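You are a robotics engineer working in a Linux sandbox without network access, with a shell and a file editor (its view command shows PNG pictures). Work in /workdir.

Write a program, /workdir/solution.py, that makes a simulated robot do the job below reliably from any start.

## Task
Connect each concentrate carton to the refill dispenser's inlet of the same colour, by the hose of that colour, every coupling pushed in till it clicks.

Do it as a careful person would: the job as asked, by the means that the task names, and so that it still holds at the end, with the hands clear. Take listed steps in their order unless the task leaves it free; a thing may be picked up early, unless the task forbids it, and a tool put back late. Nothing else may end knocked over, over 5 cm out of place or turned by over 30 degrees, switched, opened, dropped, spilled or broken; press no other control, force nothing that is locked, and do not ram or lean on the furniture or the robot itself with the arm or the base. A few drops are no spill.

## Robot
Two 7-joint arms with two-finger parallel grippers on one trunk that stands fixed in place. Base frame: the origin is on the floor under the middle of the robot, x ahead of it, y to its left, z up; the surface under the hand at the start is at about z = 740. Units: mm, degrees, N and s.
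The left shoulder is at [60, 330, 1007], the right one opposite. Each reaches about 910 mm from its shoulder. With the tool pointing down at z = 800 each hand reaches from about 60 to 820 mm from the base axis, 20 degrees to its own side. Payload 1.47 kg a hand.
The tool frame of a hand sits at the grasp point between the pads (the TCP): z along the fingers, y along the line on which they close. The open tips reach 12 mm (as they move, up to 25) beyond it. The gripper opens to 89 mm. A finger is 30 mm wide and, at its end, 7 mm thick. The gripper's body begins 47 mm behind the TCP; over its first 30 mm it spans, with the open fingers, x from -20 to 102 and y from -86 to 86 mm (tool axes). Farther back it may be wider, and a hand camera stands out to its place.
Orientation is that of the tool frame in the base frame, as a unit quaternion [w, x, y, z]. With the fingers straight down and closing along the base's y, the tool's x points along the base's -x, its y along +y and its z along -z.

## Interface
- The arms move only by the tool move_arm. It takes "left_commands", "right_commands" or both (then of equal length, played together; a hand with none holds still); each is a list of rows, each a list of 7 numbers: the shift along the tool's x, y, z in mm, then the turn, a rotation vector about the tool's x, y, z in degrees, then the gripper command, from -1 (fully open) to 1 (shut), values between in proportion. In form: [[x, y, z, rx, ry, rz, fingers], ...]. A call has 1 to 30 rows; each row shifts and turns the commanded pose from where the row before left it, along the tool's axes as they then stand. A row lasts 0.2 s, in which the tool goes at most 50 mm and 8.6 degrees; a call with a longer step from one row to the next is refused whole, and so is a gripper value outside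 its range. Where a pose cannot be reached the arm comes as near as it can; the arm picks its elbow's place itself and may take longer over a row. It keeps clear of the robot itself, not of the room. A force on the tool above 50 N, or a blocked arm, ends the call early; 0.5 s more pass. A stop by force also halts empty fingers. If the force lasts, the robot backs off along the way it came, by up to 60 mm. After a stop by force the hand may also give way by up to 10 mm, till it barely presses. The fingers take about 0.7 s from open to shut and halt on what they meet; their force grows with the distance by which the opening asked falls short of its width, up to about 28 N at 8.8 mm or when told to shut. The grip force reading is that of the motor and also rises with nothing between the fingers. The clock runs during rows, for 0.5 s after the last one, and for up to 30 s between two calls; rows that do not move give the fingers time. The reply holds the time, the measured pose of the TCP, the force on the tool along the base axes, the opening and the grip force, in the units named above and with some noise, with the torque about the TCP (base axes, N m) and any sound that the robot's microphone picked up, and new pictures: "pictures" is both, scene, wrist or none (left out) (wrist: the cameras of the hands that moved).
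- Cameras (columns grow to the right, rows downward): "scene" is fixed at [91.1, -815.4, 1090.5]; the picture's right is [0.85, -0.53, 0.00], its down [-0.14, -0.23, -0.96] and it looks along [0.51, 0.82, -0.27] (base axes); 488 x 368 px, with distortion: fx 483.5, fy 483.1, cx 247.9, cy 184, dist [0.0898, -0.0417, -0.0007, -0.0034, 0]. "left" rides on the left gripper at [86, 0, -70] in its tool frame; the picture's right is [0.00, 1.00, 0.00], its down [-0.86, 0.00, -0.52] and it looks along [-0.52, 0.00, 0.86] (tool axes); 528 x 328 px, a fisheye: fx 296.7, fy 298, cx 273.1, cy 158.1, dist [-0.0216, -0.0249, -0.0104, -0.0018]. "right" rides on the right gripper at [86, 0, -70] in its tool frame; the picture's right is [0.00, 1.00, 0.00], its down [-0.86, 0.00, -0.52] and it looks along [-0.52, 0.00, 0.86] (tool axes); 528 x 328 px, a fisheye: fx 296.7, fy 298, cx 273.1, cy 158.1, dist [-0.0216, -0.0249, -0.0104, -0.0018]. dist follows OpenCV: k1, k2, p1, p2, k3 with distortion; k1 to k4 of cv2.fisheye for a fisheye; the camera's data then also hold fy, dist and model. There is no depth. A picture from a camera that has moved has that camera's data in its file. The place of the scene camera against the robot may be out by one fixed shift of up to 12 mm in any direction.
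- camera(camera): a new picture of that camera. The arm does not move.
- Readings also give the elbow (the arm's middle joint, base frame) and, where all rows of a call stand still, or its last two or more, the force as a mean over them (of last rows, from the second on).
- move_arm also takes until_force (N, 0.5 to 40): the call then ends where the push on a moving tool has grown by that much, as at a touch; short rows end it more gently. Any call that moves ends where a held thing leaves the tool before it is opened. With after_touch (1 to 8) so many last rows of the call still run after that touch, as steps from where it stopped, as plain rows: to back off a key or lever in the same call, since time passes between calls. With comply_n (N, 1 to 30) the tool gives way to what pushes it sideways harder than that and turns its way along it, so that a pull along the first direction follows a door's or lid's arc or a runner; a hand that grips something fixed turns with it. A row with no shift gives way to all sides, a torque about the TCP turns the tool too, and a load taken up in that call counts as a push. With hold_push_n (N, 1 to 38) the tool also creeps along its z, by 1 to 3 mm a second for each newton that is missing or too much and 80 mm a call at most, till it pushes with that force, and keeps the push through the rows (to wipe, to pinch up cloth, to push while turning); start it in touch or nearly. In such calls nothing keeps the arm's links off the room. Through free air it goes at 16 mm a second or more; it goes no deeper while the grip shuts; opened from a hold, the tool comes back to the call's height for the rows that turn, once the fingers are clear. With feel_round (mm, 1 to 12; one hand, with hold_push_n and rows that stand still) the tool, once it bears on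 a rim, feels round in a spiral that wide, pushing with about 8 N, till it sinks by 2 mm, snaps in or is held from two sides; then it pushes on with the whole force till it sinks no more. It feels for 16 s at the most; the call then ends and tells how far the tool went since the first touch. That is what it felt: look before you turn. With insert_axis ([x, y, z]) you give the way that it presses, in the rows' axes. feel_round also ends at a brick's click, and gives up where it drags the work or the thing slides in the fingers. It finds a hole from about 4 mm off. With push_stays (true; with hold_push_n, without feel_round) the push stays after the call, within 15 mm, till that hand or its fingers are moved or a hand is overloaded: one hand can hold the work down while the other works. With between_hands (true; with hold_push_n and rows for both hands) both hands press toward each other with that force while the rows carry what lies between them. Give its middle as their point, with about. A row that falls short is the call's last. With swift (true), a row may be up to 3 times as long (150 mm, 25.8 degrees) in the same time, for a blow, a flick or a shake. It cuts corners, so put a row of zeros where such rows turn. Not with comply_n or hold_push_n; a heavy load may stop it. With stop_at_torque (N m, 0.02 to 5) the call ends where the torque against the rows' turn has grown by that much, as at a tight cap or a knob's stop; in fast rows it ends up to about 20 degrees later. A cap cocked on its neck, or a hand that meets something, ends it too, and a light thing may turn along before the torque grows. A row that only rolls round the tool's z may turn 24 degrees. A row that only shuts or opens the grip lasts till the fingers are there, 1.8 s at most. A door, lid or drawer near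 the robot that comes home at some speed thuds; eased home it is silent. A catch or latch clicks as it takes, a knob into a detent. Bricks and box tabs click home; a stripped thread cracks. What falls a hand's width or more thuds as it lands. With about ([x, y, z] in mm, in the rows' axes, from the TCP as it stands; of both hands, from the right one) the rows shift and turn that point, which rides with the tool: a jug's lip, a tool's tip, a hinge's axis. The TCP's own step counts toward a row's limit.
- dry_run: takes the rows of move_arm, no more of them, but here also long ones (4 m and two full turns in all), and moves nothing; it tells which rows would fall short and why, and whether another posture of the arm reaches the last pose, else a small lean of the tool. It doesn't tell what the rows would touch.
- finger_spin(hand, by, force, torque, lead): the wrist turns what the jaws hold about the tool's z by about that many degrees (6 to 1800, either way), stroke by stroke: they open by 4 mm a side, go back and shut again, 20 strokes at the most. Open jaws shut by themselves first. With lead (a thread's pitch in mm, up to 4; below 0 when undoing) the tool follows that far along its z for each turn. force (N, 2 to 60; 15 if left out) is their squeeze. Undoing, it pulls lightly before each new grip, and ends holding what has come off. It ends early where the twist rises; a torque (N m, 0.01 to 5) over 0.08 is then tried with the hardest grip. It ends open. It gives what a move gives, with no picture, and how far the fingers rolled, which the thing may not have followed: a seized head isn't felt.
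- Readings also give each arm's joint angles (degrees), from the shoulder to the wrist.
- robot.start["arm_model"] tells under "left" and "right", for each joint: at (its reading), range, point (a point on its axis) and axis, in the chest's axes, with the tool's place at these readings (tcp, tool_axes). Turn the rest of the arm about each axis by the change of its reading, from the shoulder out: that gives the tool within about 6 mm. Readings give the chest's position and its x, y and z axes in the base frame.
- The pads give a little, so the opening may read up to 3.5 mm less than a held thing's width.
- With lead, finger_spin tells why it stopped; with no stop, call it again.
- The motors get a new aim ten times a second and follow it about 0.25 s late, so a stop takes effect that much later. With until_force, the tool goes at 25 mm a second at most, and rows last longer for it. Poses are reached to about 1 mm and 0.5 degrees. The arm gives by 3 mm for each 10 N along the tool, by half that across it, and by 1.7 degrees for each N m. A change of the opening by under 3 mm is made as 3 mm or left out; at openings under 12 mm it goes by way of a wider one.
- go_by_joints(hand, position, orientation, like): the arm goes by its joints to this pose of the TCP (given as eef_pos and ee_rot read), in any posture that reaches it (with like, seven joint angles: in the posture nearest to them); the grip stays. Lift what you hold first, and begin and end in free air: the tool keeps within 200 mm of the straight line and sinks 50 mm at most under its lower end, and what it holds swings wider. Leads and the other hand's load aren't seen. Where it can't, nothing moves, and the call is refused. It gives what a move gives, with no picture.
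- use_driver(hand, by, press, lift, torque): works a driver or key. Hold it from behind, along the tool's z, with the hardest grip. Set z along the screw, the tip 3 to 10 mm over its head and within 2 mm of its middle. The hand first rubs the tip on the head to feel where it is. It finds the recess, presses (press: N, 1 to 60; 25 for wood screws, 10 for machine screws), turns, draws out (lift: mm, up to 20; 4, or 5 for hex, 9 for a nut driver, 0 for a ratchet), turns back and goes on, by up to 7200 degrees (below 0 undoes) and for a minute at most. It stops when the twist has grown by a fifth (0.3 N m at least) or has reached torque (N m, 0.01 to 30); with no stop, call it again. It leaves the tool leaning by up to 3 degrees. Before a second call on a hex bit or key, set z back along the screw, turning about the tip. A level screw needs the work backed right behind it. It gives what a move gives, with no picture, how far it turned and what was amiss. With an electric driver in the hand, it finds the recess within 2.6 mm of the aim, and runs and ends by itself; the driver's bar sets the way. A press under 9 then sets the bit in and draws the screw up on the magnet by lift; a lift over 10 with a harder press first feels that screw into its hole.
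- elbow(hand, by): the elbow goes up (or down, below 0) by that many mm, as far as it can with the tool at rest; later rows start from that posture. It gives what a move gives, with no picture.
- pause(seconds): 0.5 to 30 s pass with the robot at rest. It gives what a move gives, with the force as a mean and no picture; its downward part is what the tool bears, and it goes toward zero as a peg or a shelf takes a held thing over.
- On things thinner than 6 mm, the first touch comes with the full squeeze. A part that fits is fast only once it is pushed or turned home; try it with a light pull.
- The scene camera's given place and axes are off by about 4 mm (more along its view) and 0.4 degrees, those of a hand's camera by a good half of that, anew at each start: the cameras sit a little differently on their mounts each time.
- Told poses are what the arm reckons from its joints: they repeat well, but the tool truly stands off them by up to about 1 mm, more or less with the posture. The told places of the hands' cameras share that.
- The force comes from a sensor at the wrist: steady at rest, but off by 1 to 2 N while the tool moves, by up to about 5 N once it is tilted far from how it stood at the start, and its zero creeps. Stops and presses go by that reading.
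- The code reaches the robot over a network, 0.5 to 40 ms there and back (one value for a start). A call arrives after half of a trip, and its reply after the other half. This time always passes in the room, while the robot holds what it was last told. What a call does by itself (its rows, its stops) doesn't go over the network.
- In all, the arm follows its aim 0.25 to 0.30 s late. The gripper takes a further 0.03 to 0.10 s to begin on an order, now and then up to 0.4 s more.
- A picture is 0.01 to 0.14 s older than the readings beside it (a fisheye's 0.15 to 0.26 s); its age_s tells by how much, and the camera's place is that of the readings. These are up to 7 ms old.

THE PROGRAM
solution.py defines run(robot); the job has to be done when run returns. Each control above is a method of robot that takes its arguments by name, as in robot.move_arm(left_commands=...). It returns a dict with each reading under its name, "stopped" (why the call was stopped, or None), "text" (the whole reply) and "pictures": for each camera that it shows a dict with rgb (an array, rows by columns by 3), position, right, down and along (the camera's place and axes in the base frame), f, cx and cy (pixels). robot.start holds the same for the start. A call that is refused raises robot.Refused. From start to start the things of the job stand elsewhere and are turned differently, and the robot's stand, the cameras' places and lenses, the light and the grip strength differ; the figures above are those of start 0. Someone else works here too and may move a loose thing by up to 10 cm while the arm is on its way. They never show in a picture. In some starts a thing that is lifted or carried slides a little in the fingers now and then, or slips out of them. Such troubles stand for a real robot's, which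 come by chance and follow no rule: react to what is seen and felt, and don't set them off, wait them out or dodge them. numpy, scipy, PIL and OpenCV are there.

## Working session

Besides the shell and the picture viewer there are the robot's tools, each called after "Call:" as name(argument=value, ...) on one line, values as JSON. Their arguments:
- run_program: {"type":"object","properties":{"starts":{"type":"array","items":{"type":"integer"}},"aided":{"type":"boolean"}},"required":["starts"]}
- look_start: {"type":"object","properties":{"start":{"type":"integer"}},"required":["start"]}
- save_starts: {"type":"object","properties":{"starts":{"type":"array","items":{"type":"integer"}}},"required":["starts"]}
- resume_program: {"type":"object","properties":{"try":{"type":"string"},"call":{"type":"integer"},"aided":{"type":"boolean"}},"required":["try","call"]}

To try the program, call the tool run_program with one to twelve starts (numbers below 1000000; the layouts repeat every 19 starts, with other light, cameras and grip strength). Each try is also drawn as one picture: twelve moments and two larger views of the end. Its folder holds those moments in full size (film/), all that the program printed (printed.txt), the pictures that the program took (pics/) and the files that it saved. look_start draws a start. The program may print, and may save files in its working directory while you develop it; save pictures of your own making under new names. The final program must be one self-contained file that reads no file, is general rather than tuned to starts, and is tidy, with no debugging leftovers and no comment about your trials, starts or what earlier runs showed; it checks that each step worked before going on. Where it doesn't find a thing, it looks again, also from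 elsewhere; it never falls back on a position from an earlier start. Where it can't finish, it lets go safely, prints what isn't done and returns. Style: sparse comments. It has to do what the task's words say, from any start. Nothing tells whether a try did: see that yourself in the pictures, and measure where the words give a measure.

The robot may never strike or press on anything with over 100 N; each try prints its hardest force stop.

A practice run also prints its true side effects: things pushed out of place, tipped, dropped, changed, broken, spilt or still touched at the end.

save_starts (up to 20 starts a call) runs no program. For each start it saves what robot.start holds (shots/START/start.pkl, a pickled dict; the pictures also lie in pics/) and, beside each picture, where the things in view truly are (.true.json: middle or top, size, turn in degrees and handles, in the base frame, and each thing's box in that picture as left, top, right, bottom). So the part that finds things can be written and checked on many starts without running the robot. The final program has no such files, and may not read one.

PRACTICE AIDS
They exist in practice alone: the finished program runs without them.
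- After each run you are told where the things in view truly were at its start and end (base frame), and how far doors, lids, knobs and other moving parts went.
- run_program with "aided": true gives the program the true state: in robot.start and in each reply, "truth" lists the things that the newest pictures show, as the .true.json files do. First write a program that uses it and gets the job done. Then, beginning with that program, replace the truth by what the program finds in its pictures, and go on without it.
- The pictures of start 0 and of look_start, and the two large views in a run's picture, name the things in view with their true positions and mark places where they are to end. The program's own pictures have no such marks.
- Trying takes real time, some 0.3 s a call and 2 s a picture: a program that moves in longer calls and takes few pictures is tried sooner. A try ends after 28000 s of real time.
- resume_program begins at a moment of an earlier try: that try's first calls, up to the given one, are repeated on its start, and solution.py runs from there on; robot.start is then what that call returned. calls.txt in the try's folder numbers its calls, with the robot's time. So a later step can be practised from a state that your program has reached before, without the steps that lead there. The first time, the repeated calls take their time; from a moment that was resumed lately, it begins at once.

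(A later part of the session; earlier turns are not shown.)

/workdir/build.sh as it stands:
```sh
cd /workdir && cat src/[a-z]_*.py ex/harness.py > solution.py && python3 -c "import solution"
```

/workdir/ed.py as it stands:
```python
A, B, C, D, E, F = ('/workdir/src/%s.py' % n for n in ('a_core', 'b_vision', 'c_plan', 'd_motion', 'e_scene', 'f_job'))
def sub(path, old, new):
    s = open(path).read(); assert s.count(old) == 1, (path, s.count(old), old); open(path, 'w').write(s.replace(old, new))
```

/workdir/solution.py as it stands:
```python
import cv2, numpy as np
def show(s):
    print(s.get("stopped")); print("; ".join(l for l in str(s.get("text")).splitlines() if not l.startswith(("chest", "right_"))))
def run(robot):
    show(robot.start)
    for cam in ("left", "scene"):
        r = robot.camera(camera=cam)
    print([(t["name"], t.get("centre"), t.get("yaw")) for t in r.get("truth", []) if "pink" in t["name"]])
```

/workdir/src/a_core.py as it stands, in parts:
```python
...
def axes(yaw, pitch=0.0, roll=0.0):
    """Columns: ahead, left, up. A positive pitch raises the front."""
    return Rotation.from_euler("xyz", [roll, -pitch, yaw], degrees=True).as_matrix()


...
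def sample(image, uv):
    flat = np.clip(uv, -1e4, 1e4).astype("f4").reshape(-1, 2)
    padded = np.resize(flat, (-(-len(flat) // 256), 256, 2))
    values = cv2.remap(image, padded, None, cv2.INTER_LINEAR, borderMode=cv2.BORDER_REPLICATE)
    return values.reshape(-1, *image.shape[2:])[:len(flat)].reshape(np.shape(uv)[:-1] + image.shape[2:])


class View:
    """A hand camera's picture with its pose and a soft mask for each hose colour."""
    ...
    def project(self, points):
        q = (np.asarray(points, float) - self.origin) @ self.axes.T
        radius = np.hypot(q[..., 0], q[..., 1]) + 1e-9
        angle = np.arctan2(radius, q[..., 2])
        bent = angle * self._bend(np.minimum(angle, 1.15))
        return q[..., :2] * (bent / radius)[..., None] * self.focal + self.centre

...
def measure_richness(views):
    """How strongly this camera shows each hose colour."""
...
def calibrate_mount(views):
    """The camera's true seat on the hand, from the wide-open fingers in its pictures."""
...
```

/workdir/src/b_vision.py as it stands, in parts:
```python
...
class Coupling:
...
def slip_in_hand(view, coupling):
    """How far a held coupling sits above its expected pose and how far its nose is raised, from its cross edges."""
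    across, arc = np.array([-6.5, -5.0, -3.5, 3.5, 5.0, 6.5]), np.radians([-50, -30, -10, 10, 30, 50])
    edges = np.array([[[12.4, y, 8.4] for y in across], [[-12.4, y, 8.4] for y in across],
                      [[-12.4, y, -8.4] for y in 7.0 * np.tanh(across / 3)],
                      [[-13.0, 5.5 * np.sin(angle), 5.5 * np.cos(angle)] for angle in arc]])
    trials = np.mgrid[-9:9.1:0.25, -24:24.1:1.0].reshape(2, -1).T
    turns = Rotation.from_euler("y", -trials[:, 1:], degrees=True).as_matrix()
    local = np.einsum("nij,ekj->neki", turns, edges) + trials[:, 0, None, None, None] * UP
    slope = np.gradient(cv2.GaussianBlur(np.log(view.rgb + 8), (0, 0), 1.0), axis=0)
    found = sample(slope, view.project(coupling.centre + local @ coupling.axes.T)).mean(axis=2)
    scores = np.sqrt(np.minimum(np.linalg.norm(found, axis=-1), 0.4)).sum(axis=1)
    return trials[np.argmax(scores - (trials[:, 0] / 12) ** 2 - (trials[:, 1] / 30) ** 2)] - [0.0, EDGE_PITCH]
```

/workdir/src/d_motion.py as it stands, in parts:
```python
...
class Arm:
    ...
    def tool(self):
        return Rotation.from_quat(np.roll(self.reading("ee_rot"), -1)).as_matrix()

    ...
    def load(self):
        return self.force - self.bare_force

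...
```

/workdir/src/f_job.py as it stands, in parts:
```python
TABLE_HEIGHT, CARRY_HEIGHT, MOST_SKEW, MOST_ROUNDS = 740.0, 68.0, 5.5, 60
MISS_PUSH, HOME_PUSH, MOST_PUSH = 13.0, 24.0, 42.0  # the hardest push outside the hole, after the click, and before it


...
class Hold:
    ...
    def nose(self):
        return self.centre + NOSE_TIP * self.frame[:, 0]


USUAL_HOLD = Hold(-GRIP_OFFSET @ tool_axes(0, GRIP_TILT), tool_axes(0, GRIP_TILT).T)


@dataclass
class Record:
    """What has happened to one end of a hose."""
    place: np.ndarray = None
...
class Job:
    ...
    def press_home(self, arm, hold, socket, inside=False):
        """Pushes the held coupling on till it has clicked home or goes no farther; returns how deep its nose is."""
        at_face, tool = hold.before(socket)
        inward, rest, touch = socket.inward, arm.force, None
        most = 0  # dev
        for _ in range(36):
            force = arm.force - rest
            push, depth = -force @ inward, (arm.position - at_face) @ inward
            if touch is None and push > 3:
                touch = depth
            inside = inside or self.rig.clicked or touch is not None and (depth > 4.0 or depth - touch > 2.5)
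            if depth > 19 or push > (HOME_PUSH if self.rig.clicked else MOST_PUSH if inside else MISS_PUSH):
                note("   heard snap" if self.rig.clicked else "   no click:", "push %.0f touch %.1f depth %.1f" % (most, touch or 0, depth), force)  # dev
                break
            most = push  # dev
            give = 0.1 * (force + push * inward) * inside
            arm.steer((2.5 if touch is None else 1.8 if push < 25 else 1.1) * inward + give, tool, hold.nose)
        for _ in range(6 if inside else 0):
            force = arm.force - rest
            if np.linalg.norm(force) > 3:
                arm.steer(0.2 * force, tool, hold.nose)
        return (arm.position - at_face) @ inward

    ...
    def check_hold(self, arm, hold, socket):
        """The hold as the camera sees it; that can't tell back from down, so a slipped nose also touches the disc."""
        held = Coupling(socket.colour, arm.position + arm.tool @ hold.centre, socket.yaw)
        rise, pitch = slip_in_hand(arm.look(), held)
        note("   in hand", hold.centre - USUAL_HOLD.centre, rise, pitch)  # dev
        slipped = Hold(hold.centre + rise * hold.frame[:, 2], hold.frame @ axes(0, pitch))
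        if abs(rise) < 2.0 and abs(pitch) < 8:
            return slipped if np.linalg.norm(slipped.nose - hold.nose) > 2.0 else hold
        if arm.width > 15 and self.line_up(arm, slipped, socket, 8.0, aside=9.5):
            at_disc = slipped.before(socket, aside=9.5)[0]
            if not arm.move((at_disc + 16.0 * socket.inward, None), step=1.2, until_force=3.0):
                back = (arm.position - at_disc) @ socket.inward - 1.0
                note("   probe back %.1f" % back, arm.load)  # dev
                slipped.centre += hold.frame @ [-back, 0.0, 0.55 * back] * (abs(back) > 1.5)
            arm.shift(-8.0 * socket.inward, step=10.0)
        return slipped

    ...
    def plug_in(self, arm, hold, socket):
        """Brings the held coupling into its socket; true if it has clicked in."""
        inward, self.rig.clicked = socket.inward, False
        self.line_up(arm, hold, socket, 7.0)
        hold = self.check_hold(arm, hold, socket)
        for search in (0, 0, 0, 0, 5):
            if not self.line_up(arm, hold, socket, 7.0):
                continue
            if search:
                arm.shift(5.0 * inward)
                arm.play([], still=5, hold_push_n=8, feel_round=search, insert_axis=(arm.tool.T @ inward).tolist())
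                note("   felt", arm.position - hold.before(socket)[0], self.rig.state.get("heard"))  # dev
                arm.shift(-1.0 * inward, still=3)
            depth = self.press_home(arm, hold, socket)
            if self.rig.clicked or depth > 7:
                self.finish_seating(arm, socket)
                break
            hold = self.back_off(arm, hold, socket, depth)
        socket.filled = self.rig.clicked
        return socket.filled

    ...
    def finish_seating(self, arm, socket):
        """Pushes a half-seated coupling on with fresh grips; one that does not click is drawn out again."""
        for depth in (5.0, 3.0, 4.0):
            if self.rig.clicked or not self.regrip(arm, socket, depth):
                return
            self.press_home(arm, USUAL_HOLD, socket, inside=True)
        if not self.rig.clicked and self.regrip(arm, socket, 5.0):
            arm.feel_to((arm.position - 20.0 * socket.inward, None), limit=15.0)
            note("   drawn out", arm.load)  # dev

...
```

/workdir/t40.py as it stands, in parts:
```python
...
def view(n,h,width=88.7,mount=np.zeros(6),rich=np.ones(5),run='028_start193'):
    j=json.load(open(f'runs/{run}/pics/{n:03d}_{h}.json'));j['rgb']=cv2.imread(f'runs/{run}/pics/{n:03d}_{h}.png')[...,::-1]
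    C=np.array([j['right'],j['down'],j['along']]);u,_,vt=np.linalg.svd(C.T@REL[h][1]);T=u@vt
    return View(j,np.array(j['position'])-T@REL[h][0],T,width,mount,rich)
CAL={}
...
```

```bash
cd /workdir && for d in runs/02[3-9]*; do [ -f $d/notes.txt ] && grep -q "no click" $d/notes.txt && { echo "== $d"; awk '/in hand/{if(bad)print buf; buf="";bad=0} /in hand|probe|no click|missed|felt|regrip|heard snap|drawn/{s=$0; gsub(/ +/," ",s); sub(/\[[^\]]*\]$/,"",s); gsub(/no click: |heard |push |touch |depth /,"",s); buf=buf " |" s} /no click/{bad=1} END{if(bad)print buf}' $d/notes.txt | cut -c1-420; }; done
```

```text
== runs/023_start100
 | in hand [ 0.3 0. -0.6] 1.25 1.0 | 11 1.3 1.4  | missed by [0. 0.1 8.2]  | snap 23 4.1 14.7 
 | in hand [-0.2 0. 0.1] -1.75 2.0 | 13 1.9 2.0  | missed by [ 0. 6.9 -1. ]  | snap 21 5.3 14.5 
 | in hand [-0.1 -0. 0.2] -0.75 -1.0 | 11 1.3 1.3  | missed by [ 0. 3.2 -7.2]  | snap 19 1.3 14.1 
 | in hand [ 0.3 -0. 0.1] -1.5 -2.0 | 12 1.1 0.6  | missed by [ 0. -4.2 -6.5]  | snap 32 0.9 13.9 
 | in hand [-0.4 -0. 0.3] 0.0 3.0 | 9 1.8 1.9  | missed by [0. 5.7 1.3]  | 9 2.1 2.0  | missed by [ 0. 2.7 -4.4]  | snap 29 3.8 14.8 
 | in hand [0.4 0. 0.2] -0.5 1.0 | 9 0.7 0.6  | missed by [-0. -2.7 -4.9]  | 12 0.8 0.5  | missed by [ 0. -4.3 1.7]  | 12 0.4 0.7  | missed by [ 0. -1.9 -1.2]  | 12 0.6 0.5  | missed by [ 0. -0.1 5.2]  | felt [ 8.1 -1. -1.9] None | snap 22 7.6 13.2 
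 | in hand [-4.9 -0. 1.6] -0.25 0.0 | 13 -2.1 -1.8  | missed by [ 0. 2.7 -5.5]  | snap 23 1.2 11.2 
== runs/023_start95
 | in hand [-0.6 -0. 0.4] 0.0 1.0 | 13 1.1 2.2  | missed by [ 0. 0.6 11.3]  | snap 19 5.5 14.8 
 | in hand [-0.3 0. 0.1] 0.5 1.0 | 12 0.7 0.5  | missed by [0. 5.6 0.5]  | snap 28 3.4 13.7 
 | in hand [0.5 0. 0.3] 0.5 0.0 | 10 0.1 0.2  | missed by [ 0. -5. -1.5]  | snap 18 3.6 13.1 
 | in hand [ 0.3 -0. 0.5] 0.25 2.0 | 11 1.6 1.6  | missed by [ 0. 2.7 -3.3]  | snap 24 4.9 14.4 
 | in hand [-0.6 0. 0.4] 1.5 -1.0 | 13 0.3 0.1  | missed by [ 0. -6.4 0.1]  | 11 0.2 0.1  | missed by [ 0. -1.3 -2.8]  | snap 28 3.3 13.1 
 | in hand [0.7 0. 0.1] -0.25 2.0 | 13 1.4 2.6  | missed by [ 0. 5.9 -0.3]  | snap 20 6.1 14.8 
 | in hand [0.6 0. 0.1] 0.25 0.0 | 10 1.4 1.3  | missed by [ 0. -4.4 2.3]  | snap 24 4.2 14.4 
 | in hand [0.3 0. 0.1] 0.5 0.0 | 12 -1.0 -1.2  | missed by [ 0. 2.1 -3.6]  | 12 -1.1 -1.2  | missed by [ 0. 6.4 -1.7]  | 13 -1.1 -1.0  | missed by [ 0. -3.4 -2.2]  | snap 24 1.5 11.9 
== runs/023_start97
 | in hand [0.2 0. 0.5] 0.5 2.0 | 10 1.7 1.7  | missed by [0. 0.1 7.3]  | snap 22 4.6 14.7 
 | in hand [-0.6 0. 0.3] -0.5 -5.0 | 11 1.2 0.9  | missed by [ 0. 2.6 -3.1]  | 11 1.0 1.2  | missed by [ 0. 3.7 -1.2]  | 10 1.2 1.1  | missed by [0. 1.1 2.6]  | snap 38 4.4 19.9 
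 | in hand [ 0.2 0. -0. ] 0.0 2.0 | 10 1.5 1.4  | missed by [ 0. -0.3 -4.7]  | 12 1.4 1.5  | missed by [ 0. -2.9 8.6]  | 11 1.8 1.5  | missed by [ 0. -4.1 -3.3]  | snap 29 4.1 14.6 
 | in hand [ 0.7 0. -0.1] 0.0 2.0 | 7 2.9 3.6  | missed by [ 0. -3.2 -2.6]  | 12 3.8 3.5  | missed by [ 0. -4.7 -4.6]  | 10 3.6 3.7  | missed by [ 0. -0.6 7.4]  | snap 20 6.7 15.8 
 | in hand [0.9 0. 4.2] 0.0 2.0 | 13 0.9 1.3  | missed by [0. 2.3 7.7]  | 11 1.1 1.3  | missed by [ 0. -0.8 -5.7]  | snap 22 4.2 14.1 
 | in hand [-0.2 -0. 0.4] 0.75 1.0 | 10 0.8 1.7  | missed by [0. 5.5 1. ]  | 11 2.3 2.2  | missed by [ 0. 2. -4.7]  | snap 23 4.2 14.8 
 | in hand [0.3 0. 0.3] 0.25 1.0 | 12 1.4 2.2  | missed by [ 0. -6. -0.7]  | snap 20 4.9 14.4 
 | in hand [-0.1 0. -0.1] 0.5 -2.0 | 10 2.1 1.9  | missed by [ 0. -2.4 0.8]  | 12 1.7 2.0  | missed by [-0. 4.9 -2.2]  | snap 15 5.8 14.8 
== runs/024_start120
 | in hand [ 0.4 -0. 0.1] -1.0 -3.0 | 8 1.9 3.1  | missed by [ 0. -3. -5.9]  | 12 2.8 2.7  | missed by [ 0. 3.3 -4.6]  | 12 2.8 2.7  | missed by [ 0. -0.2 -7. ]  | snap 27 6.5 15.7 
== runs/024_start122
 | in hand [ 0.9 -0. -0.5] -5.25 3.0 | probe back 12.1  | 11 2.0 3.0  | missed by [ 0. 0.9 -2.6]  | regrip 18.0 | snap 37 5.1 13.8 
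== runs/024_start125
 | in hand [-0.3 -0. 0.3] 0.0 -2.0 | 12 -1.8 -1.5  | missed by [-0. 1.4 -1.6]  | snap 24 1.1 10.9 
== runs/025_start126
 | in hand [1.1 0. 3.3] 3.0 -7.0 | probe back 11.9  | 12 0.4 1.5  | missed by [ 0. -0.9 -7. ]  | 13 2.4 2.2  | missed by [ 0. 0.1 -1.3]  | 39 4.5 8.5  | regrip 18.0 | snap 31 5.1 17.4 
== runs/025_start127
 | in hand [ 0.4 0. -0.1] -0.5 -5.0 | 39 1.3 20.4  | regrip 18.0 | snap 34 4.5 8.8 
 | in hand [ 0.2 -0. 0.2] -2.75 -2.0 | probe back -0.7  | 12 0.8 0.4  | missed by [ 0. -4.4 -5.8]  | 12 0.4 0.3  | missed by [0. 5.5 9. ]  | 11 0.6 0.3  | missed by [0. 3.7 1.9]  | 13 0.8 0.4  | missed by [ 0. -2.8 -6. ]  | felt [ 7.5 -0.4 -0.3] None | snap 23 7.6 13.7 
 | in hand [ 0. -0. -0.8] 0.0 3.0 | 11 -0.6 -0.5  | missed by [ 0. -0.6 -1.9]  | snap 23 1.6 12.4 
== runs/025_start131
 | in hand [-0.1 0. 0.6] -1.5 0.0 | 41 6.1 17.0  | regrip 18.2 | 41 5.2 17.2  | regrip 18.2 | 41 3.1 17.2  | regrip 18.5 | 38 4.0 21.1 
 | in hand [-0.1 -0. 0.4] 0.75 -4.0 | 10 -1.6 0.5  | missed by [ 0. 3.8 -3. ]  | snap 40 -1.9 12.9 
== runs/025_start132
 | in hand [-0.3 -0. 0.2] -2.25 -4.0 | probe back -1.2  | 12 0.7 1.1  | missed by [0. 6.7 2.8]  | 13 0.4 0.3  | missed by [ 0. -4.4 0.4]  | 11 0.5 0.3  | missed by [-0. -1.7 -2.8]  | snap 21 3.5 14.0 
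 | in hand [ 0.1 -0. 0.2] 0.25 6.0 | 12 0.4 0.3  | missed by [ 0. 1.1 -2.9]  | snap 22 3.1 12.6 
== runs/026_start131
 | in hand [-0.2 -0. -0.2] 4.0 1.0 | probe back -0.3  | 38 15.6 19.0  | regrip 19.1 | 0 0.0 20.1  | regrip 0.0
== runs/026_start137
 | in hand [ 2.3 0. -0.2] 1.0 1.0 | 11 -5.1 -4.6  | missed by [ 0. -1. -6.9]  | 12 -4.5 -4.2  | missed by [ 0. -2.4 -3.9]  | 11 -4.0 -4.1  | 12 -4.2 -4.2  | felt [ 2.1 -5.8 4.8] None | 13 1.6 1.8  | missed by [ 0. -0.9 2. ] 
== runs/027_start155
 | in hand [ 0.3 -0. -0.3] -1.25 3.0 | 38 3.9 19.2  | regrip 18.0 | snap 33 5.5 9.9 
 | in hand [0.6 0. 4.3] 0.25 4.0 | 11 0.9 1.5  | missed by [ 0. -2.4 -2.1]  | snap 36 4.1 13.6 
== runs/027_start156
 | in hand [ 0.7 -0. 5.9] 0.25 6.0 | 10 2.7 2.7  | missed by [ 0. 1.3 -0.5]  | 12 0.8 0.8  | missed by [ 0. -1.3 -1. ]  | snap 21 3.5 14.3 
 | in hand [-0.3 -0. -0.1] -1.25 -7.0 | 11 0.5 2.0  | missed by [ 0. -0.1 4.2]  | 37 2.6 19.8  | regrip 18.5 | snap 37 4.1 16.9 
== runs/027_start169
 | in hand [ 0.5 -0. -0.1] 1.25 -6.0 | 11 0.3 -0.0  | missed by [ 0. 3.3 -1.3]  | snap 22 3.5 12.8 
```

```bash
cd /workdir && cat > t44.py <<'EOF'
import pickle,re,glob
exec(''.join(open(f'/workdir/src/{n}.py').read() for n in ('a_core','b_vision','c_plan','d_motion','e_scene','f_job')))
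np.set_printoptions(precision=1,suppress=True,linewidth=220)
def q2R(q): return Rotation.from_quat([*q[1:],q[0]]).as_matrix()
EP=pickle.load(open('cache/episodes.pkl','rb'))
print('jumps under load without a click:')
for e in EP:
    S=e['steps'];cl=False
    for a,b in zip(S,S[1:]):
        cl|='snap' in b[5]
        if not cl and -a[3][0]>15 and b[1][0]-a[1][0]>2.6 and b[4]<21: print(' ',e['run'],b[0],'push %.0f->%.0f dx %.1f dz %.1f'%(-a[3][0],-b[3][0],*(b[1]-a[1])[[0,2]]))
D=[]
for run in sorted({e['run'] for e in EP}):
    L=pickle.load(open(f'runs/{run}/log.pkl','rb'));own={'left':[],'right':[]}
    for n,k,r in L[1:30]:
        for h in own:
            if len(own[h])<3 and h in (r.get('pictures') or {}) and n!='start' and (k.get('camera')==h or h+'_commands' in k):
                st=r if h+'_eef_pos' in r else st
                p=dict(r['pictures'][h]);p['rgb']=cv2.imdecode(p['rgb'],1)
                own[h].append(View(p,np.array(st[h+'_eef_pos']),q2R(st[h+'_ee_rot']),88.7,np.zeros(6),np.ones(5)))
        if 'left_eef_pos' in r: st=r
    if min(map(len,own.values()))<3: print('skip',run);continue
    cal={h:(calibrate_mount(v),measure_richness(v)) for h,v in own.items()}
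    N=[];col=None
    for l in open(f'runs/{run}/notes.txt'):
        if l.startswith('-- ') and l.split()[1].isdigit(): col=l.split()[3]
        m=re.match(r'   in hand \[(.*)\] (\S+) (\S+)',l)
        if m: N.append((col,np.array(m[1].split(),float),float(m[2]),float(m[3])))
    E=[e for e in EP if e['run']==run]
    if len(E)!=len(N): print('mismatch',run,len(E),len(N));continue
    for e,(col,off,rise,pitch) in zip(E,N):
        yaw=np.degrees(np.arctan2(-e['tool'][0,1],e['tool'][1,1]))
        D.append(dict(run=run,i=e['i'],pic=e['pic'],tcp=e['tcp'],tool=e['tool'],cal=cal[e['h']],col=col,centre=e['tcp']+e['tool']@(USUAL_HOLD.centre+off),yaw=yaw,old=(rise,pitch),steps=e['steps']))
exec(open('t40.py').read().split("OUT={}")[0].split("def q2R")[1].split('\n',1)[1])
for nh,h,col in((666,'left','pink'),(842,'right','green'),(302,'left','blue'),(428,'left','blue')):
    v=view(nh,h,18,*CAL[h]);p=dict(v.picture,rgb=cv2.imencode('.png',v.picture['rgb'].copy())[1])
    D.append(dict(run='028_193',i=nh,pic=p,tcp=v.tcp,tool=v.tool,cal=CAL[h],col=col,centre=v.tcp+v.tool@USUAL_HOLD.centre,yaw=0.,old=(9,9),steps=[]))
pickle.dump(D,open('cache/inhand.pkl','wb'));print(len(D))
EOF
python3 t44.py
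```

```text
jumps under load without a click:
  022_start80 164 push 15->14 dx 2.9 dz 0.0
  022_start80 228 push 34->32 dx 2.7 dz 0.3
  022_start96 323 push 16->1 dx 2.7 dz 0.6
  022_start96 348 push 37->32 dx 7.6 dz 2.3
  023_start100 999 push 32->18 dx 6.8 dz 0.5
  023_start95 282 push 21->18 dx 3.3 dz -0.8
  023_start97 230 push 39->34 dx 3.5 dz 0.5
  024_start120 300 push 17->16 dx 2.8 dz -0.1
  025_start126 587 push 38->34 dx 3.4 dz 0.4
  025_start131 692 push 38->36 dx 4.0 dz 0.2
  025_start132 81 push 16->12 dx 5.3 dz 0.6
  026_start134 325 push 19->16 dx 2.7 dz 0.1
  026_start137 50 push 18->16 dx 2.8 dz 0.2Traceback (most recent call last):
  File "/workdir/t44.py", line 34, in <module>
    exec(open('t40.py').read().split("OUT={}")[0].split("def q2R")[1].split('\n',1)[1])
    ~~~~^^^^^^^^^^^^^^^^^^^^^^^^^^^^^^^^^^^^^^^^^^^^^^^^^^^^^^^^^^^^^^^^^^^^^^^^^^^^^^^
  File "<string>", line 12, in <module>
  File "<string>", line 7, in view
NameError: name 'json' is not defined. Did you forget to import 'json'?
```

```bash
cd /workdir && sed -i 's/import pickle,re,glob/import pickle,re,glob,json/' t44.py && python3 t44.py | tail -3 && cat > t45.py <<'EOF'
import pickle,re,glob
exec(''.join(open(f'/workdir/src/{n}.py').read() for n in ('a_core','b_vision','c_plan','d_motion','e_scene','f_job')))
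np.set_printoptions(precision=1,suppress=True,linewidth=220)
def new(view, coupling):
    across, arc = np.array([-6.5, -5.0, -3.5, 3.5, 5.0, 6.5]), np.radians([-50, -30, -10, 10, 30, 50])
    edges = np.array([[[12.4, y, 8.4] for y in across], [[-12.4, y, 8.4] for y in across],
                      [[-12.4, y, -8.4] for y in 7.0 * np.tanh(across / 3)],
                      [[-13.0, 5.5 * np.sin(angle), 5.5 * np.cos(angle)] for angle in arc]])
    behind = np.array([[[-14.5 - k, y, -10.5 - k] for k in (0.0, 1.5, 3.0)] for y in (-7.3, 7.3)])
    trials = np.mgrid[-15:9.1:0.25, -24:24.1:1.0].reshape(2, -1).T
    turns = Rotation.from_euler("y", -trials[:, 1:], degrees=True).as_matrix()

    def seen(image, points):
        local = np.einsum("nij,ekj->neki", turns, points) + trials[:, 0, None, None, None] * UP
        return sample(image, view.project(coupling.centre + local @ coupling.axes.T)).mean(axis=2)

    slope = np.gradient(cv2.GaussianBlur(np.log(view.rgb + 8), (0, 0), 1.0), axis=0)
    scores = np.sqrt(np.minimum(np.linalg.norm(seen(slope, edges), axis=-1), 0.4)).sum(axis=1)
    scores -= 1.5 * seen(view.masks[coupling.colour], behind).min(axis=1)
    scores -= np.minimum((trials[:, 0] / 12) ** 2, np.abs(trials[:, 0]) / 30) + (trials[:, 1] / 30) ** 2
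    return trials[np.argmax(scores)] - [0.0, EDGE_PITCH]
D=pickle.load(open('cache/inhand.pkl','rb'));ims=[]
for d in D:
    p=dict(d['pic']);p['rgb']=cv2.imdecode(p['rgb'],1)
    v=View(p,d['tcp'],d['tool'],18.,*d['cal']);c=Coupling(d['col'],d['centre'],d['yaw'])
    o,n=slip_in_hand(v,c),new(v,c)
    if np.abs(o-n)[0]>1.1 or np.abs(o-n)[1]>4 or abs(o[0])>=3:
        print(len(ims),d['run'],d['i'],'noted',d['old'],'old',o,'new',n)
        im=(255*(v.rgb/255)**.7).astype(np.uint8);u=v.project(c.centre).astype(int);x0,y0=u[0]-45,u[1]-75
        im=cv2.resize(im[y0:y0+130,x0:x0+90],None,fx=2.2,fy=2.2,interpolation=cv2.INTER_CUBIC)
        for (r,pi),col,ys in((o,(255,0,0),(-9,-3)),(n,(0,255,255),(3,9))):
            for x,z in((12.4,8.4),(-12.4,8.4),(-12.4,-8.4)):
                P=c.centre+(np.array([[x,ys[0],z],[x,ys[1],z]])@axes(0,pi+2).T+UP*r)@c.axes.T
                q=((v.project(P)-[x0,y0]+.5)*2.2).astype(int);cv2.line(im,tuple(map(int,q[0])),tuple(map(int,q[1])),col,1)
        cv2.putText(im,str(len(ims)),(3,14),0,.5,(255,255,0),1);ims.append(im)
while len(ims)%8: ims.append(ims[0]*0)
cv2.imwrite('v/a.png',np.vstack([np.hstack(ims[i:i+8]) for i in range(0,min(len(ims),32),8)])[...,::-1])
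EOF
python3 t45.py
```

```text
right (array([-2.6, -1.4, -3.5, -0. ,  0. ,  0.1]), array([1.4, 1.3, 1.3, 1.2, 1.3], dtype=float32))
left (array([-1.9, -2.6,  0.9, -0. ,  0. ,  0.2]), array([1.3, 1.2, 1.3, 1.2, 1.3], dtype=float32))
353
0 020_start76 565 noted (-8.25, -2.0) old [-8.2 -2. ] new [-8.5 -3. ]
1 020_start77 409 noted (3.25, -7.0) old [ 3.2 -7. ] new [ 3.2 -7. ]
2 022_start96 695 noted (4.75, -1.0) old [ 5. -1.] new [ 5. -1.]
3 024_start120 735 noted (-1.0, -3.0) old [-2.5  7. ] new [-9.8 -3. ]
4 024_start122 639 noted (-5.25, 3.0) old [-5.2  3. ] new [-12.  -5.]
5 025_start126 482 noted (3.0, -7.0) old [ 3. -7.] new [-8.8  1. ]
6 026_start131 795 noted (4.0, 1.0) old [4. 1.] new [-15.   0.]
7 027_start155 761 noted (-4.5, 2.0) old [-4.5  1. ] new [-4.5  1. ]
8 028_193 666 noted (9, 9) old [ 1.5 -6. ] new [-10.5  -1. ]
```

View /workdir/v/a.png

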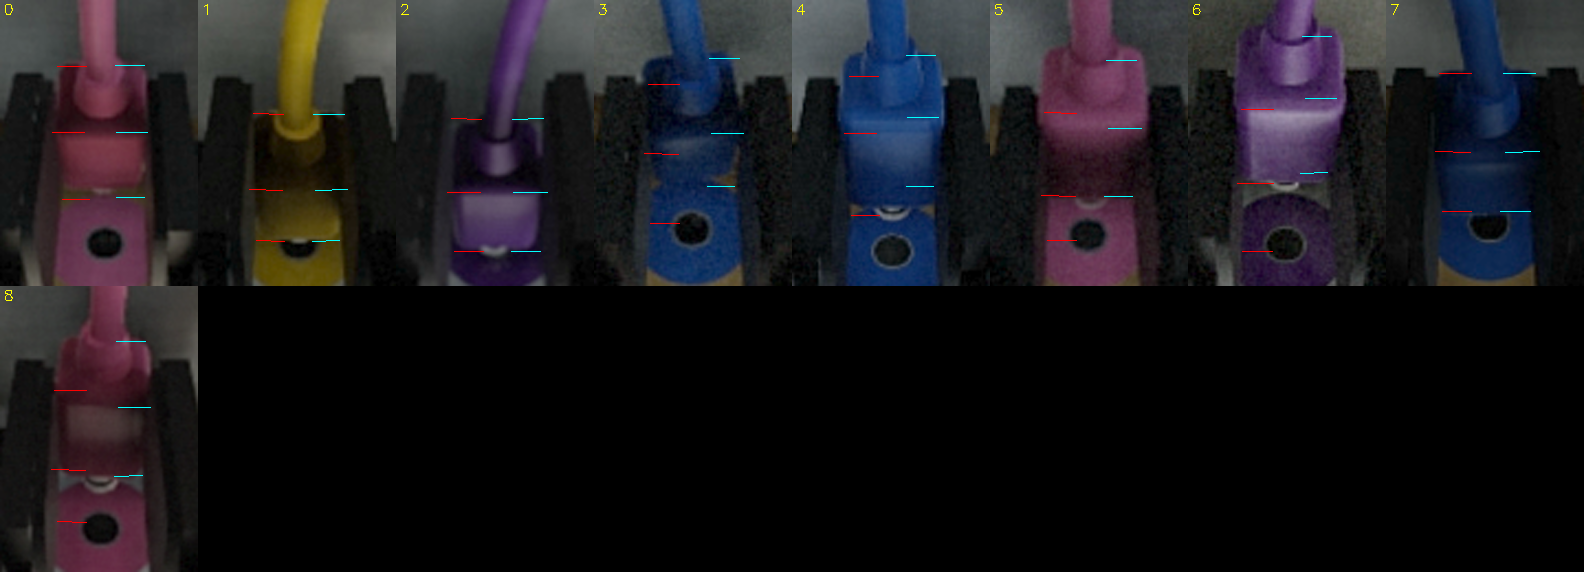

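```bash
cd /workdir && cat > e14.py <<'EOF'
from ed import *
sub(B, '''    trials = np.mgrid[-9:9.1:0.25, -24:24.1:1.0].reshape(2, -1).T
    turns = Rotation.from_euler("y", -trials[:, 1:], degrees=True).as_matrix()
    local = np.einsum("nij,ekj->neki", turns, edges) + trials[:, 0, None, None, None] * UP
    slope = np.gradient(cv2.GaussianBlur(np.log(view.rgb + 8), (0, 0), 1.0), axis=0)
    found = sample(slope, view.project(coupling.centre + local @ coupling.axes.T)).mean(axis=2)
    scores = np.sqrt(np.minimum(np.linalg.norm(found, axis=-1), 0.4)).sum(axis=1)
    return trials[np.argmax(scores - (trials[:, 0] / 12) ** 2 - (trials[:, 1] / 30) ** 2)] - [0.0, EDGE_PITCH]
''', '''    behind = np.array([[[-14.5 - gap, y, -10.5 - gap] for gap in (0.0, 1.5, 3.0)] for y in (-7.3, 7.3)])
    rises, pitches = np.mgrid[-17:9.1:0.25, -24:24.1:1.0].reshape(2, -1)
    turns = Rotation.from_euler("y", -pitches[:, None], degrees=True).as_matrix()

    def along(lines, image):
        local = np.einsum("nij,ekj->neki", turns, lines) + rises[:, None, None, None] * UP
        return sample(image, view.project(coupling.centre + local @ coupling.axes.T)).mean(axis=2)

    slope = np.gradient(cv2.GaussianBlur(np.log(view.rgb + 8), (0, 0), 1.0), axis=0)
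    scores = np.sqrt(np.minimum(np.linalg.norm(along(edges, slope), axis=-1), 0.4)).sum(axis=1)
    scores -= 1.5 * along(behind, view.masks[coupling.colour]).min(axis=1)
    best = np.argmax(scores - np.minimum((rises / 12) ** 2, np.abs(rises) / 30) - (pitches / 30) ** 2)
    return rises[best], pitches[best] - EDGE_PITCH
''')
sub(F, '''MISS_PUSH, HOME_PUSH, MOST_PUSH = 13.0, 24.0, 42.0  # the hardest push outside the hole, after the click, and before it
''', '''# The hardest push: outside the hole, with a hold that is not firm, after the click, and before it.
MISS_PUSH, START_PUSH, HOME_PUSH, MOST_PUSH = 13.0, 18.0, 24.0, 42.0
''')
sub(F, '''        return self.centre + NOSE_TIP * self.frame[:, 0]
''', '''        return self.centre + NOSE_TIP * self.frame[:, 0]

    @property
    def firm(self):
        """Whether the pads bear on so much of the body that it can't spring out under a hard push."""
        back, _, out = self.centre - USUAL_HOLD.centre
        if TEST_GENTLE and self is not USUAL_HOLD: return False  # dev
        return max(back, out) < 4.5
''')
sub(F, '''        inward, rest, touch = socket.inward, arm.force, None
''', '''        inward, rest, touch = socket.inward, arm.force, None
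        most_push = MOST_PUSH if hold.firm else START_PUSH
''')
sub(F, '''            if depth > 19 or push > (HOME_PUSH if self.rig.clicked else MOST_PUSH if inside else MISS_PUSH):
''', '''            deepest, hardest = (19.0, HOME_PUSH) if self.rig.clicked else (16.0, MOST_PUSH if inside else MISS_PUSH)
            if depth > deepest or push > min(hardest, most_push):
''')
sub(F, '''            if self.rig.clicked or depth > 7:
''', '''            if self.rig.clicked or depth > 5:
''')
sub(F, '''[-back, 0.0, 0.55 * back]''', '''[-back, 0.0, 0.62 * back]''')
sub(F, '''        for depth in (5.0, 3.0, 4.0):
''', '''        for depth in (5.0, 3.0, 4.0, 3.0):
''')
EOF
python3 e14.py && echo "TEST_GENTLE = False" >> ex/harness.py && sh build.sh && echo "TEST_GENTLE = True" >> solution.py && python3 - <<'EOF'
import pickle,time
exec(open('/workdir/solution.py').read())
D=pickle.load(open('/workdir/cache/inhand.pkl','rb'));R=[]
for d in D:
    p=dict(d['pic']);p['rgb']=cv2.imdecode(p['rgb'],1)
    v=View(p,d['tcp'],d['tool'],18.,*d['cal']);t=time.time();n=slip_in_hand(v,Coupling(d['col'],d['centre'],d['yaw']));R.append(n)
    if abs(n[0])>3: print(d['run'],d['i'],n)
print(time.time()-t,np.percentile(R,[2,16,50,84,98],axis=0).T)
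EOF
```

```text
020_start76 565 (np.float64(-8.5), np.float64(-3.0))
020_start77 409 (np.float64(3.25), np.float64(-7.0))
022_start96 695 (np.float64(5.0), np.float64(-1.0))
024_start120 735 (np.float64(-9.75), np.float64(-3.0))
024_start122 639 (np.float64(-12.0), np.float64(-5.0))
025_start126 482 (np.float64(-8.75), np.float64(1.0))
026_start131 795 (np.float64(-15.25), np.float64(-1.0))
027_start155 761 (np.float64(-4.5), np.float64(1.0))
028_193 666 (np.float64(-10.5), np.float64(-1.0))
0.02885127067565918 [[-2.74 -0.75  0.    0.5   1.75]
 [-5.96 -1.    0.    2.    5.  ]]
```

View /workdir/runs/028_start191/film.png

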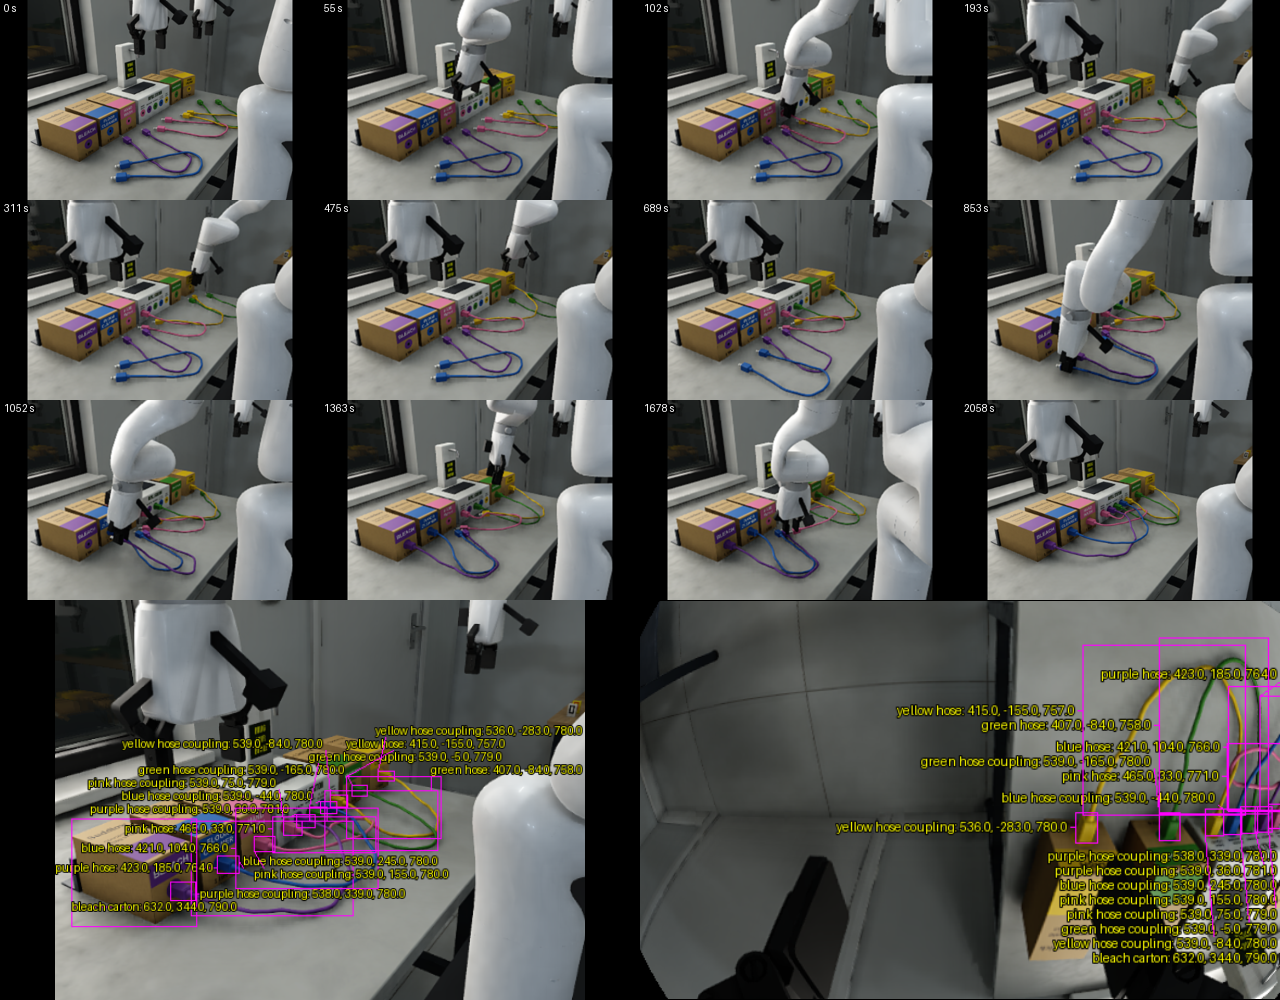

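Call:
run_program(starts=[131,155,127,156,193], aided=true)

```text
start 131: the program ran to its end; ended at 2049 s after 1039 calls; force stops 0; side effects: none; picture: runs/037_start131/film.png
truly, at the start (base frame, mm): purple hose middle [413.0, 197.0, 744.0]; purple hose coupling middle [552.0, 148.0, 749.0], turned -126.0 degrees; purple hose coupling middle [492.0, 85.0, 750.0], turned -126.0 degrees; blue hose middle [429.0, 230.0, 749.0]; blue hose coupling middle [549.0, 296.0, 749.0], turned -79.0 degrees; blue hose coupling middle [568.0, 238.0, 750.0], turned -71.0 degrees; pink hose middle [458.0, 58.0, 744.0]; pink hose coupling middle [592.0, 97.0, 749.0], turned -93.0 degrees; pink hose coupling middle [595.0, 16.0, 749.0], turned -91.0 degrees; green hose middle [437.0, -222.0, 745.0]; green hose coupling middle [505.0, -348.0, 749.0], turned -137.0 degrees; green hose coupling middle [558.0, -290.0, 750.0], turned -137.0 degrees; yellow hose middle [451.0, -228.0, 748.0]; yellow hose coupling middle [586.0, -180.0, 749.0], turned -55.0 degrees; yellow hose coupling middle [530.0, -110.0, 750.0], turned -48.0 degrees; hand wash carton middle [732.0, 105.0, 790.0], turned -90.0 degrees
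truly, at the end (base frame, mm): purple hose middle [524.0, 140.0, 763.0]; purple hose coupling middle [639.0, 293.0, 780.0], turned -88.0 degrees; purple hose coupling middle [639.0, -14.0, 780.0], turned -92.0 degrees; blue hose middle [520.0, 51.0, 765.0]; blue hose coupling middle [639.0, 194.0, 780.0], turned -89.0 degrees; blue hose coupling middle [638.0, -94.0, 780.0], turned -92.0 degrees; pink hose middle [506.0, 57.0, 758.0]; pink hose coupling middle [639.0, 105.0, 780.0], turned -90.0 degrees; pink hose coupling middle [639.0, 25.0, 780.0], turned -90.0 degrees; green hose middle [507.0, -131.0, 758.0]; green hose coupling middle [639.0, -215.0, 780.0], turned -90.0 degrees; green hose coupling middle [638.0, -55.0, 780.0], turned -90.0 degrees; yellow hose middle [507.0, -220.0, 760.0]; yellow hose coupling middle [639.0, -304.0, 780.0], turned -90.0 degrees; yellow hose coupling middle [638.0, -135.0, 780.0], turned -89.0 degrees; sweeper wheel middle [641.0, 632.0, 770.0], turned -90.0 degrees
Done: every coupling has clicked in.

start 155: the program ran to its end; ended at 1760 s after 947 calls; force stops 0; side effects: none; picture: runs/037_start155/film.png
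truly, at the start (base frame, mm): purple hose middle [273.0, 68.0, 744.0]; purple hose coupling middle [403.0, 124.0, 749.0], turned -83.0 degrees; purple hose coupling middle [413.0, 45.0, 749.0], turned -83.0 degrees; blue hose middle [316.0, 304.0, 744.0]; blue hose coupling middle [436.0, 379.0, 749.0], turned -75.0 degrees; blue hose coupling middle [457.0, 301.0, 749.0], turned -75.0 degrees; pink hose middle [356.0, 57.0, 745.0]; pink hose coupling middle [494.0, 97.0, 749.0], turned -96.0 degrees; pink hose coupling middle [486.0, 17.0, 749.0], turned -96.0 degrees; green hose middle [329.0, -209.0, 744.0]; green hose coupling middle [441.0, -288.0, 749.0], turned -109.0 degrees; green hose coupling middle [475.0, -215.0, 749.0], turned -106.0 degrees; yellow hose middle [354.0, -78.0, 744.0]; yellow hose coupling middle [493.0, -115.0, 749.0], turned -89.0 degrees; yellow hose coupling middle [486.0, -35.0, 749.0], turned -88.0 degrees; floor cleaner carton middle [632.0, 245.0, 790.0], turned -90.0 degrees
truly, at the end (base frame, mm): purple hose middle [427.0, 170.0, 761.0]; purple hose coupling middle [539.0, 334.0, 780.0], turned -88.0 degrees; purple hose coupling middle [539.0, 36.0, 780.0], turned -91.0 degrees; blue hose middle [425.0, 119.0, 762.0]; blue hose coupling middle [539.0, 245.0, 780.0], turned -90.0 degrees; blue hose coupling middle [538.0, -44.0, 780.0], turned -92.0 degrees; pink hose middle [407.0, 113.0, 760.0]; pink hose coupling middle [539.0, 155.0, 780.0], turned -90.0 degrees; pink hose coupling middle [539.0, 76.0, 780.0], turned -91.0 degrees; green hose middle [407.0, -84.0, 762.0]; green hose coupling middle [539.0, -165.0, 780.0], turned -90.0 degrees; green hose coupling middle [539.0, -4.0, 780.0], turned -90.0 degrees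; yellow hose middle [407.0, -171.0, 759.0]; yellow hose coupling middle [539.0, -255.0, 780.0], turned -91.0 degrees; yellow hose coupling middle [538.0, -84.0, 780.0], turned -90.0 degrees; bleach carton middle [633.0, 335.0, 790.0], turned -90.0 degrees
Done: every coupling has clicked in.

start 127: the program ran to its end; ended at 1778 s after 1012 calls; force stops 0; side effects: none; picture: runs/037_start127/film.png
truly, at the start (base frame, mm): purple hose middle [294.0, 124.0, 746.0]; purple hose coupling middle [434.0, 121.0, 749.0], turned -108.0 degrees; purple hose coupling middle [411.0, 41.0, 749.0], turned -110.0 degrees; blue hose middle [362.0, 288.0, 744.0]; blue hose coupling middle [470.0, 378.0, 749.0], turned -66.0 degrees; blue hose coupling middle [502.0, 305.0, 749.0], turned -66.0 degrees; pink hose middle [361.0, 42.0, 744.0]; pink hose coupling middle [497.0, 78.0, 749.0], turned -92.0 degrees; pink hose coupling middle [495.0, -2.0, 749.0], turned -92.0 degrees; green hose middle [267.0, -189.0, 744.0]; green hose coupling middle [391.0, -257.0, 749.0], turned -103.0 degrees; green hose coupling middle [408.0, -179.0, 749.0], turned -103.0 degrees; yellow hose middle [343.0, -83.0, 744.0]; yellow hose coupling middle [479.0, -121.0, 749.0], turned -89.0 degrees; yellow hose coupling middle [478.0, -41.0, 749.0], turned -89.0 degrees; floor cleaner carton middle [632.0, 245.0, 790.0], turned -90.0 degrees
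truly, at the end (base frame, mm): purple hose middle [423.0, 185.0, 763.0]; purple hose coupling middle [539.0, 336.0, 780.0], turned -90.0 degrees; purple hose coupling middle [539.0, 35.0, 779.0], turned -90.0 degrees; blue hose middle [421.0, 100.0, 766.0]; blue hose coupling middle [539.0, 245.0, 780.0], turned -89.0 degrees; blue hose coupling middle [539.0, -45.0, 780.0], turned -91.0 degrees; pink hose middle [406.0, 110.0, 757.0]; pink hose coupling middle [539.0, 155.0, 780.0], turned -90.0 degrees; pink hose coupling middle [539.0, 75.0, 779.0], turned -90.0 degrees; green hose middle [407.0, -87.0, 760.0]; green hose coupling middle [539.0, -165.0, 780.0], turned -90.0 degrees; green hose coupling middle [539.0, -6.0, 780.0], turned -89.0 degrees; yellow hose middle [407.0, -163.0, 759.0]; yellow hose coupling middle [537.0, -257.0, 780.0], turned -94.0 degrees; yellow hose coupling middle [539.0, -85.0, 780.0], turned -90.0 degrees; bleach carton middle [633.0, 335.0, 790.0], turned -90.0 degrees
Done: every coupling has clicked in.

start 156: the program ran to its end; ended at 2152 s after 1104 calls; force stops 0; side effects: none; picture: runs/037_start156/film.png
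truly, at the start (base frame, mm): purple hose middle [460.0, -19.0, 745.0]; purple hose coupling middle [545.0, 95.0, 749.0], turned -51.0 degrees; purple hose coupling middle [585.0, 37.0, 749.0], turned -50.0 degrees; blue hose middle [414.0, 295.0, 744.0]; blue hose coupling middle [550.0, 258.0, 749.0], turned -122.0 degrees; blue hose coupling middle [508.0, 190.0, 749.0], turned -122.0 degrees; pink hose middle [438.0, -92.0, 745.0]; pink hose coupling middle [557.0, -132.0, 750.0], turned -123.0 degrees; pink hose coupling middle [569.0, -101.0, 749.0], turned -82.0 degrees; green hose middle [409.0, -280.0, 745.0]; green hose coupling middle [517.0, -382.0, 749.0], turned -120.0 degrees; green hose coupling middle [539.0, -306.0, 749.0], turned -124.0 degrees; yellow hose middle [406.0, -251.0, 751.0]; yellow hose coupling middle [541.0, -265.0, 750.0], turned 79.0 degrees; yellow hose coupling middle [529.0, -224.0, 749.0], turned 112.0 degrees
truly, at the end (base frame, mm): purple hose middle [529.0, 64.0, 765.0]; purple hose coupling middle [639.0, 234.0, 780.0], turned -88.0 degrees; purple hose coupling middle [639.0, -65.0, 780.0], turned -89.0 degrees; blue hose middle [548.0, -4.0, 775.0]; blue hose coupling middle [639.0, -144.0, 780.0], turned -91.0 degrees; blue hose coupling middle [638.0, 150.0, 780.0], turned -91.0 degrees; pink hose middle [533.0, -22.0, 767.0]; pink hose coupling middle [639.0, -25.0, 780.0], turned -88.0 degrees; pink hose coupling middle [639.0, 55.0, 780.0], turned -88.0 degrees; green hose middle [507.0, -187.0, 767.0]; green hose coupling middle [639.0, -265.0, 780.0], turned -125.0 degrees; green hose coupling middle [639.0, -105.0, 780.0], turned -89.0 degrees; yellow hose middle [571.0, -189.0, 779.0]; yellow hose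 coupling middle [639.0, -353.0, 780.0], turned 88.0 degrees; yellow hose coupling middle [639.0, -184.0, 779.0], turned 89.0 degrees; sweeper wheel middle [640.0, 582.0, 770.0], turned -90.0 degrees
Done: every coupling has clicked in.

start 193: the program ran to its end; ended at 1671 s after 937 calls; force stops 0; side effects: none; picture: runs/037_start193/film.png
truly, at the start (base frame, mm): purple hose middle [273.0, 68.0, 744.0]; purple hose coupling middle [403.0, 124.0, 749.0], turned -83.0 degrees; purple hose coupling middle [413.0, 45.0, 749.0], turned -83.0 degrees; blue hose middle [316.0, 304.0, 744.0]; blue hose coupling middle [436.0, 379.0, 749.0], turned -75.0 degrees; blue hose coupling middle [457.0, 301.0, 749.0], turned -75.0 degrees; pink hose middle [356.0, 57.0, 745.0]; pink hose coupling middle [494.0, 97.0, 749.0], turned -96.0 degrees; pink hose coupling middle [486.0, 17.0, 749.0], turned -96.0 degrees; green hose middle [329.0, -209.0, 744.0]; green hose coupling middle [441.0, -288.0, 749.0], turned -109.0 degrees; green hose coupling middle [475.0, -215.0, 749.0], turned -106.0 degrees; yellow hose middle [354.0, -78.0, 744.0]; yellow hose coupling middle [493.0, -115.0, 749.0], turned -89.0 degrees; yellow hose coupling middle [486.0, -35.0, 749.0], turned -88.0 degrees; whitener carton middle [632.0, -165.0, 790.0], turned -90.0 degrees
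truly, at the end (base frame, mm): purple hose middle [424.0, 185.0, 759.0]; purple hose coupling middle [539.0, 335.0, 780.0], turned -89.0 degrees; purple hose coupling middle [539.0, 35.0, 780.0], turned -91.0 degrees; blue hose middle [421.0, 101.0, 764.0]; blue hose coupling middle [539.0, 245.0, 780.0], turned -89.0 degrees; blue hose coupling middle [539.0, -45.0, 780.0], turned -92.0 degrees; pink hose middle [407.0, 112.0, 759.0]; pink hose coupling middle [539.0, 155.0, 780.0], turned -90.0 degrees; pink hose coupling middle [539.0, 75.0, 780.0], turned -90.0 degrees; green hose middle [406.0, -87.0, 763.0]; green hose coupling middle [539.0, -165.0, 780.0], turned -90.0 degrees; green hose coupling middle [539.0, -6.0, 780.0], turned -89.0 degrees; yellow hose middle [408.0, -166.0, 759.0]; yellow hose coupling middle [539.0, -255.0, 780.0], turned -90.0 degrees; yellow hose coupling middle [539.0, -85.0, 780.0], turned -90.0 degrees; bleach carton middle [633.0, 335.0, 790.0], turned -90.0 degrees
Done: every coupling has clicked in.
```

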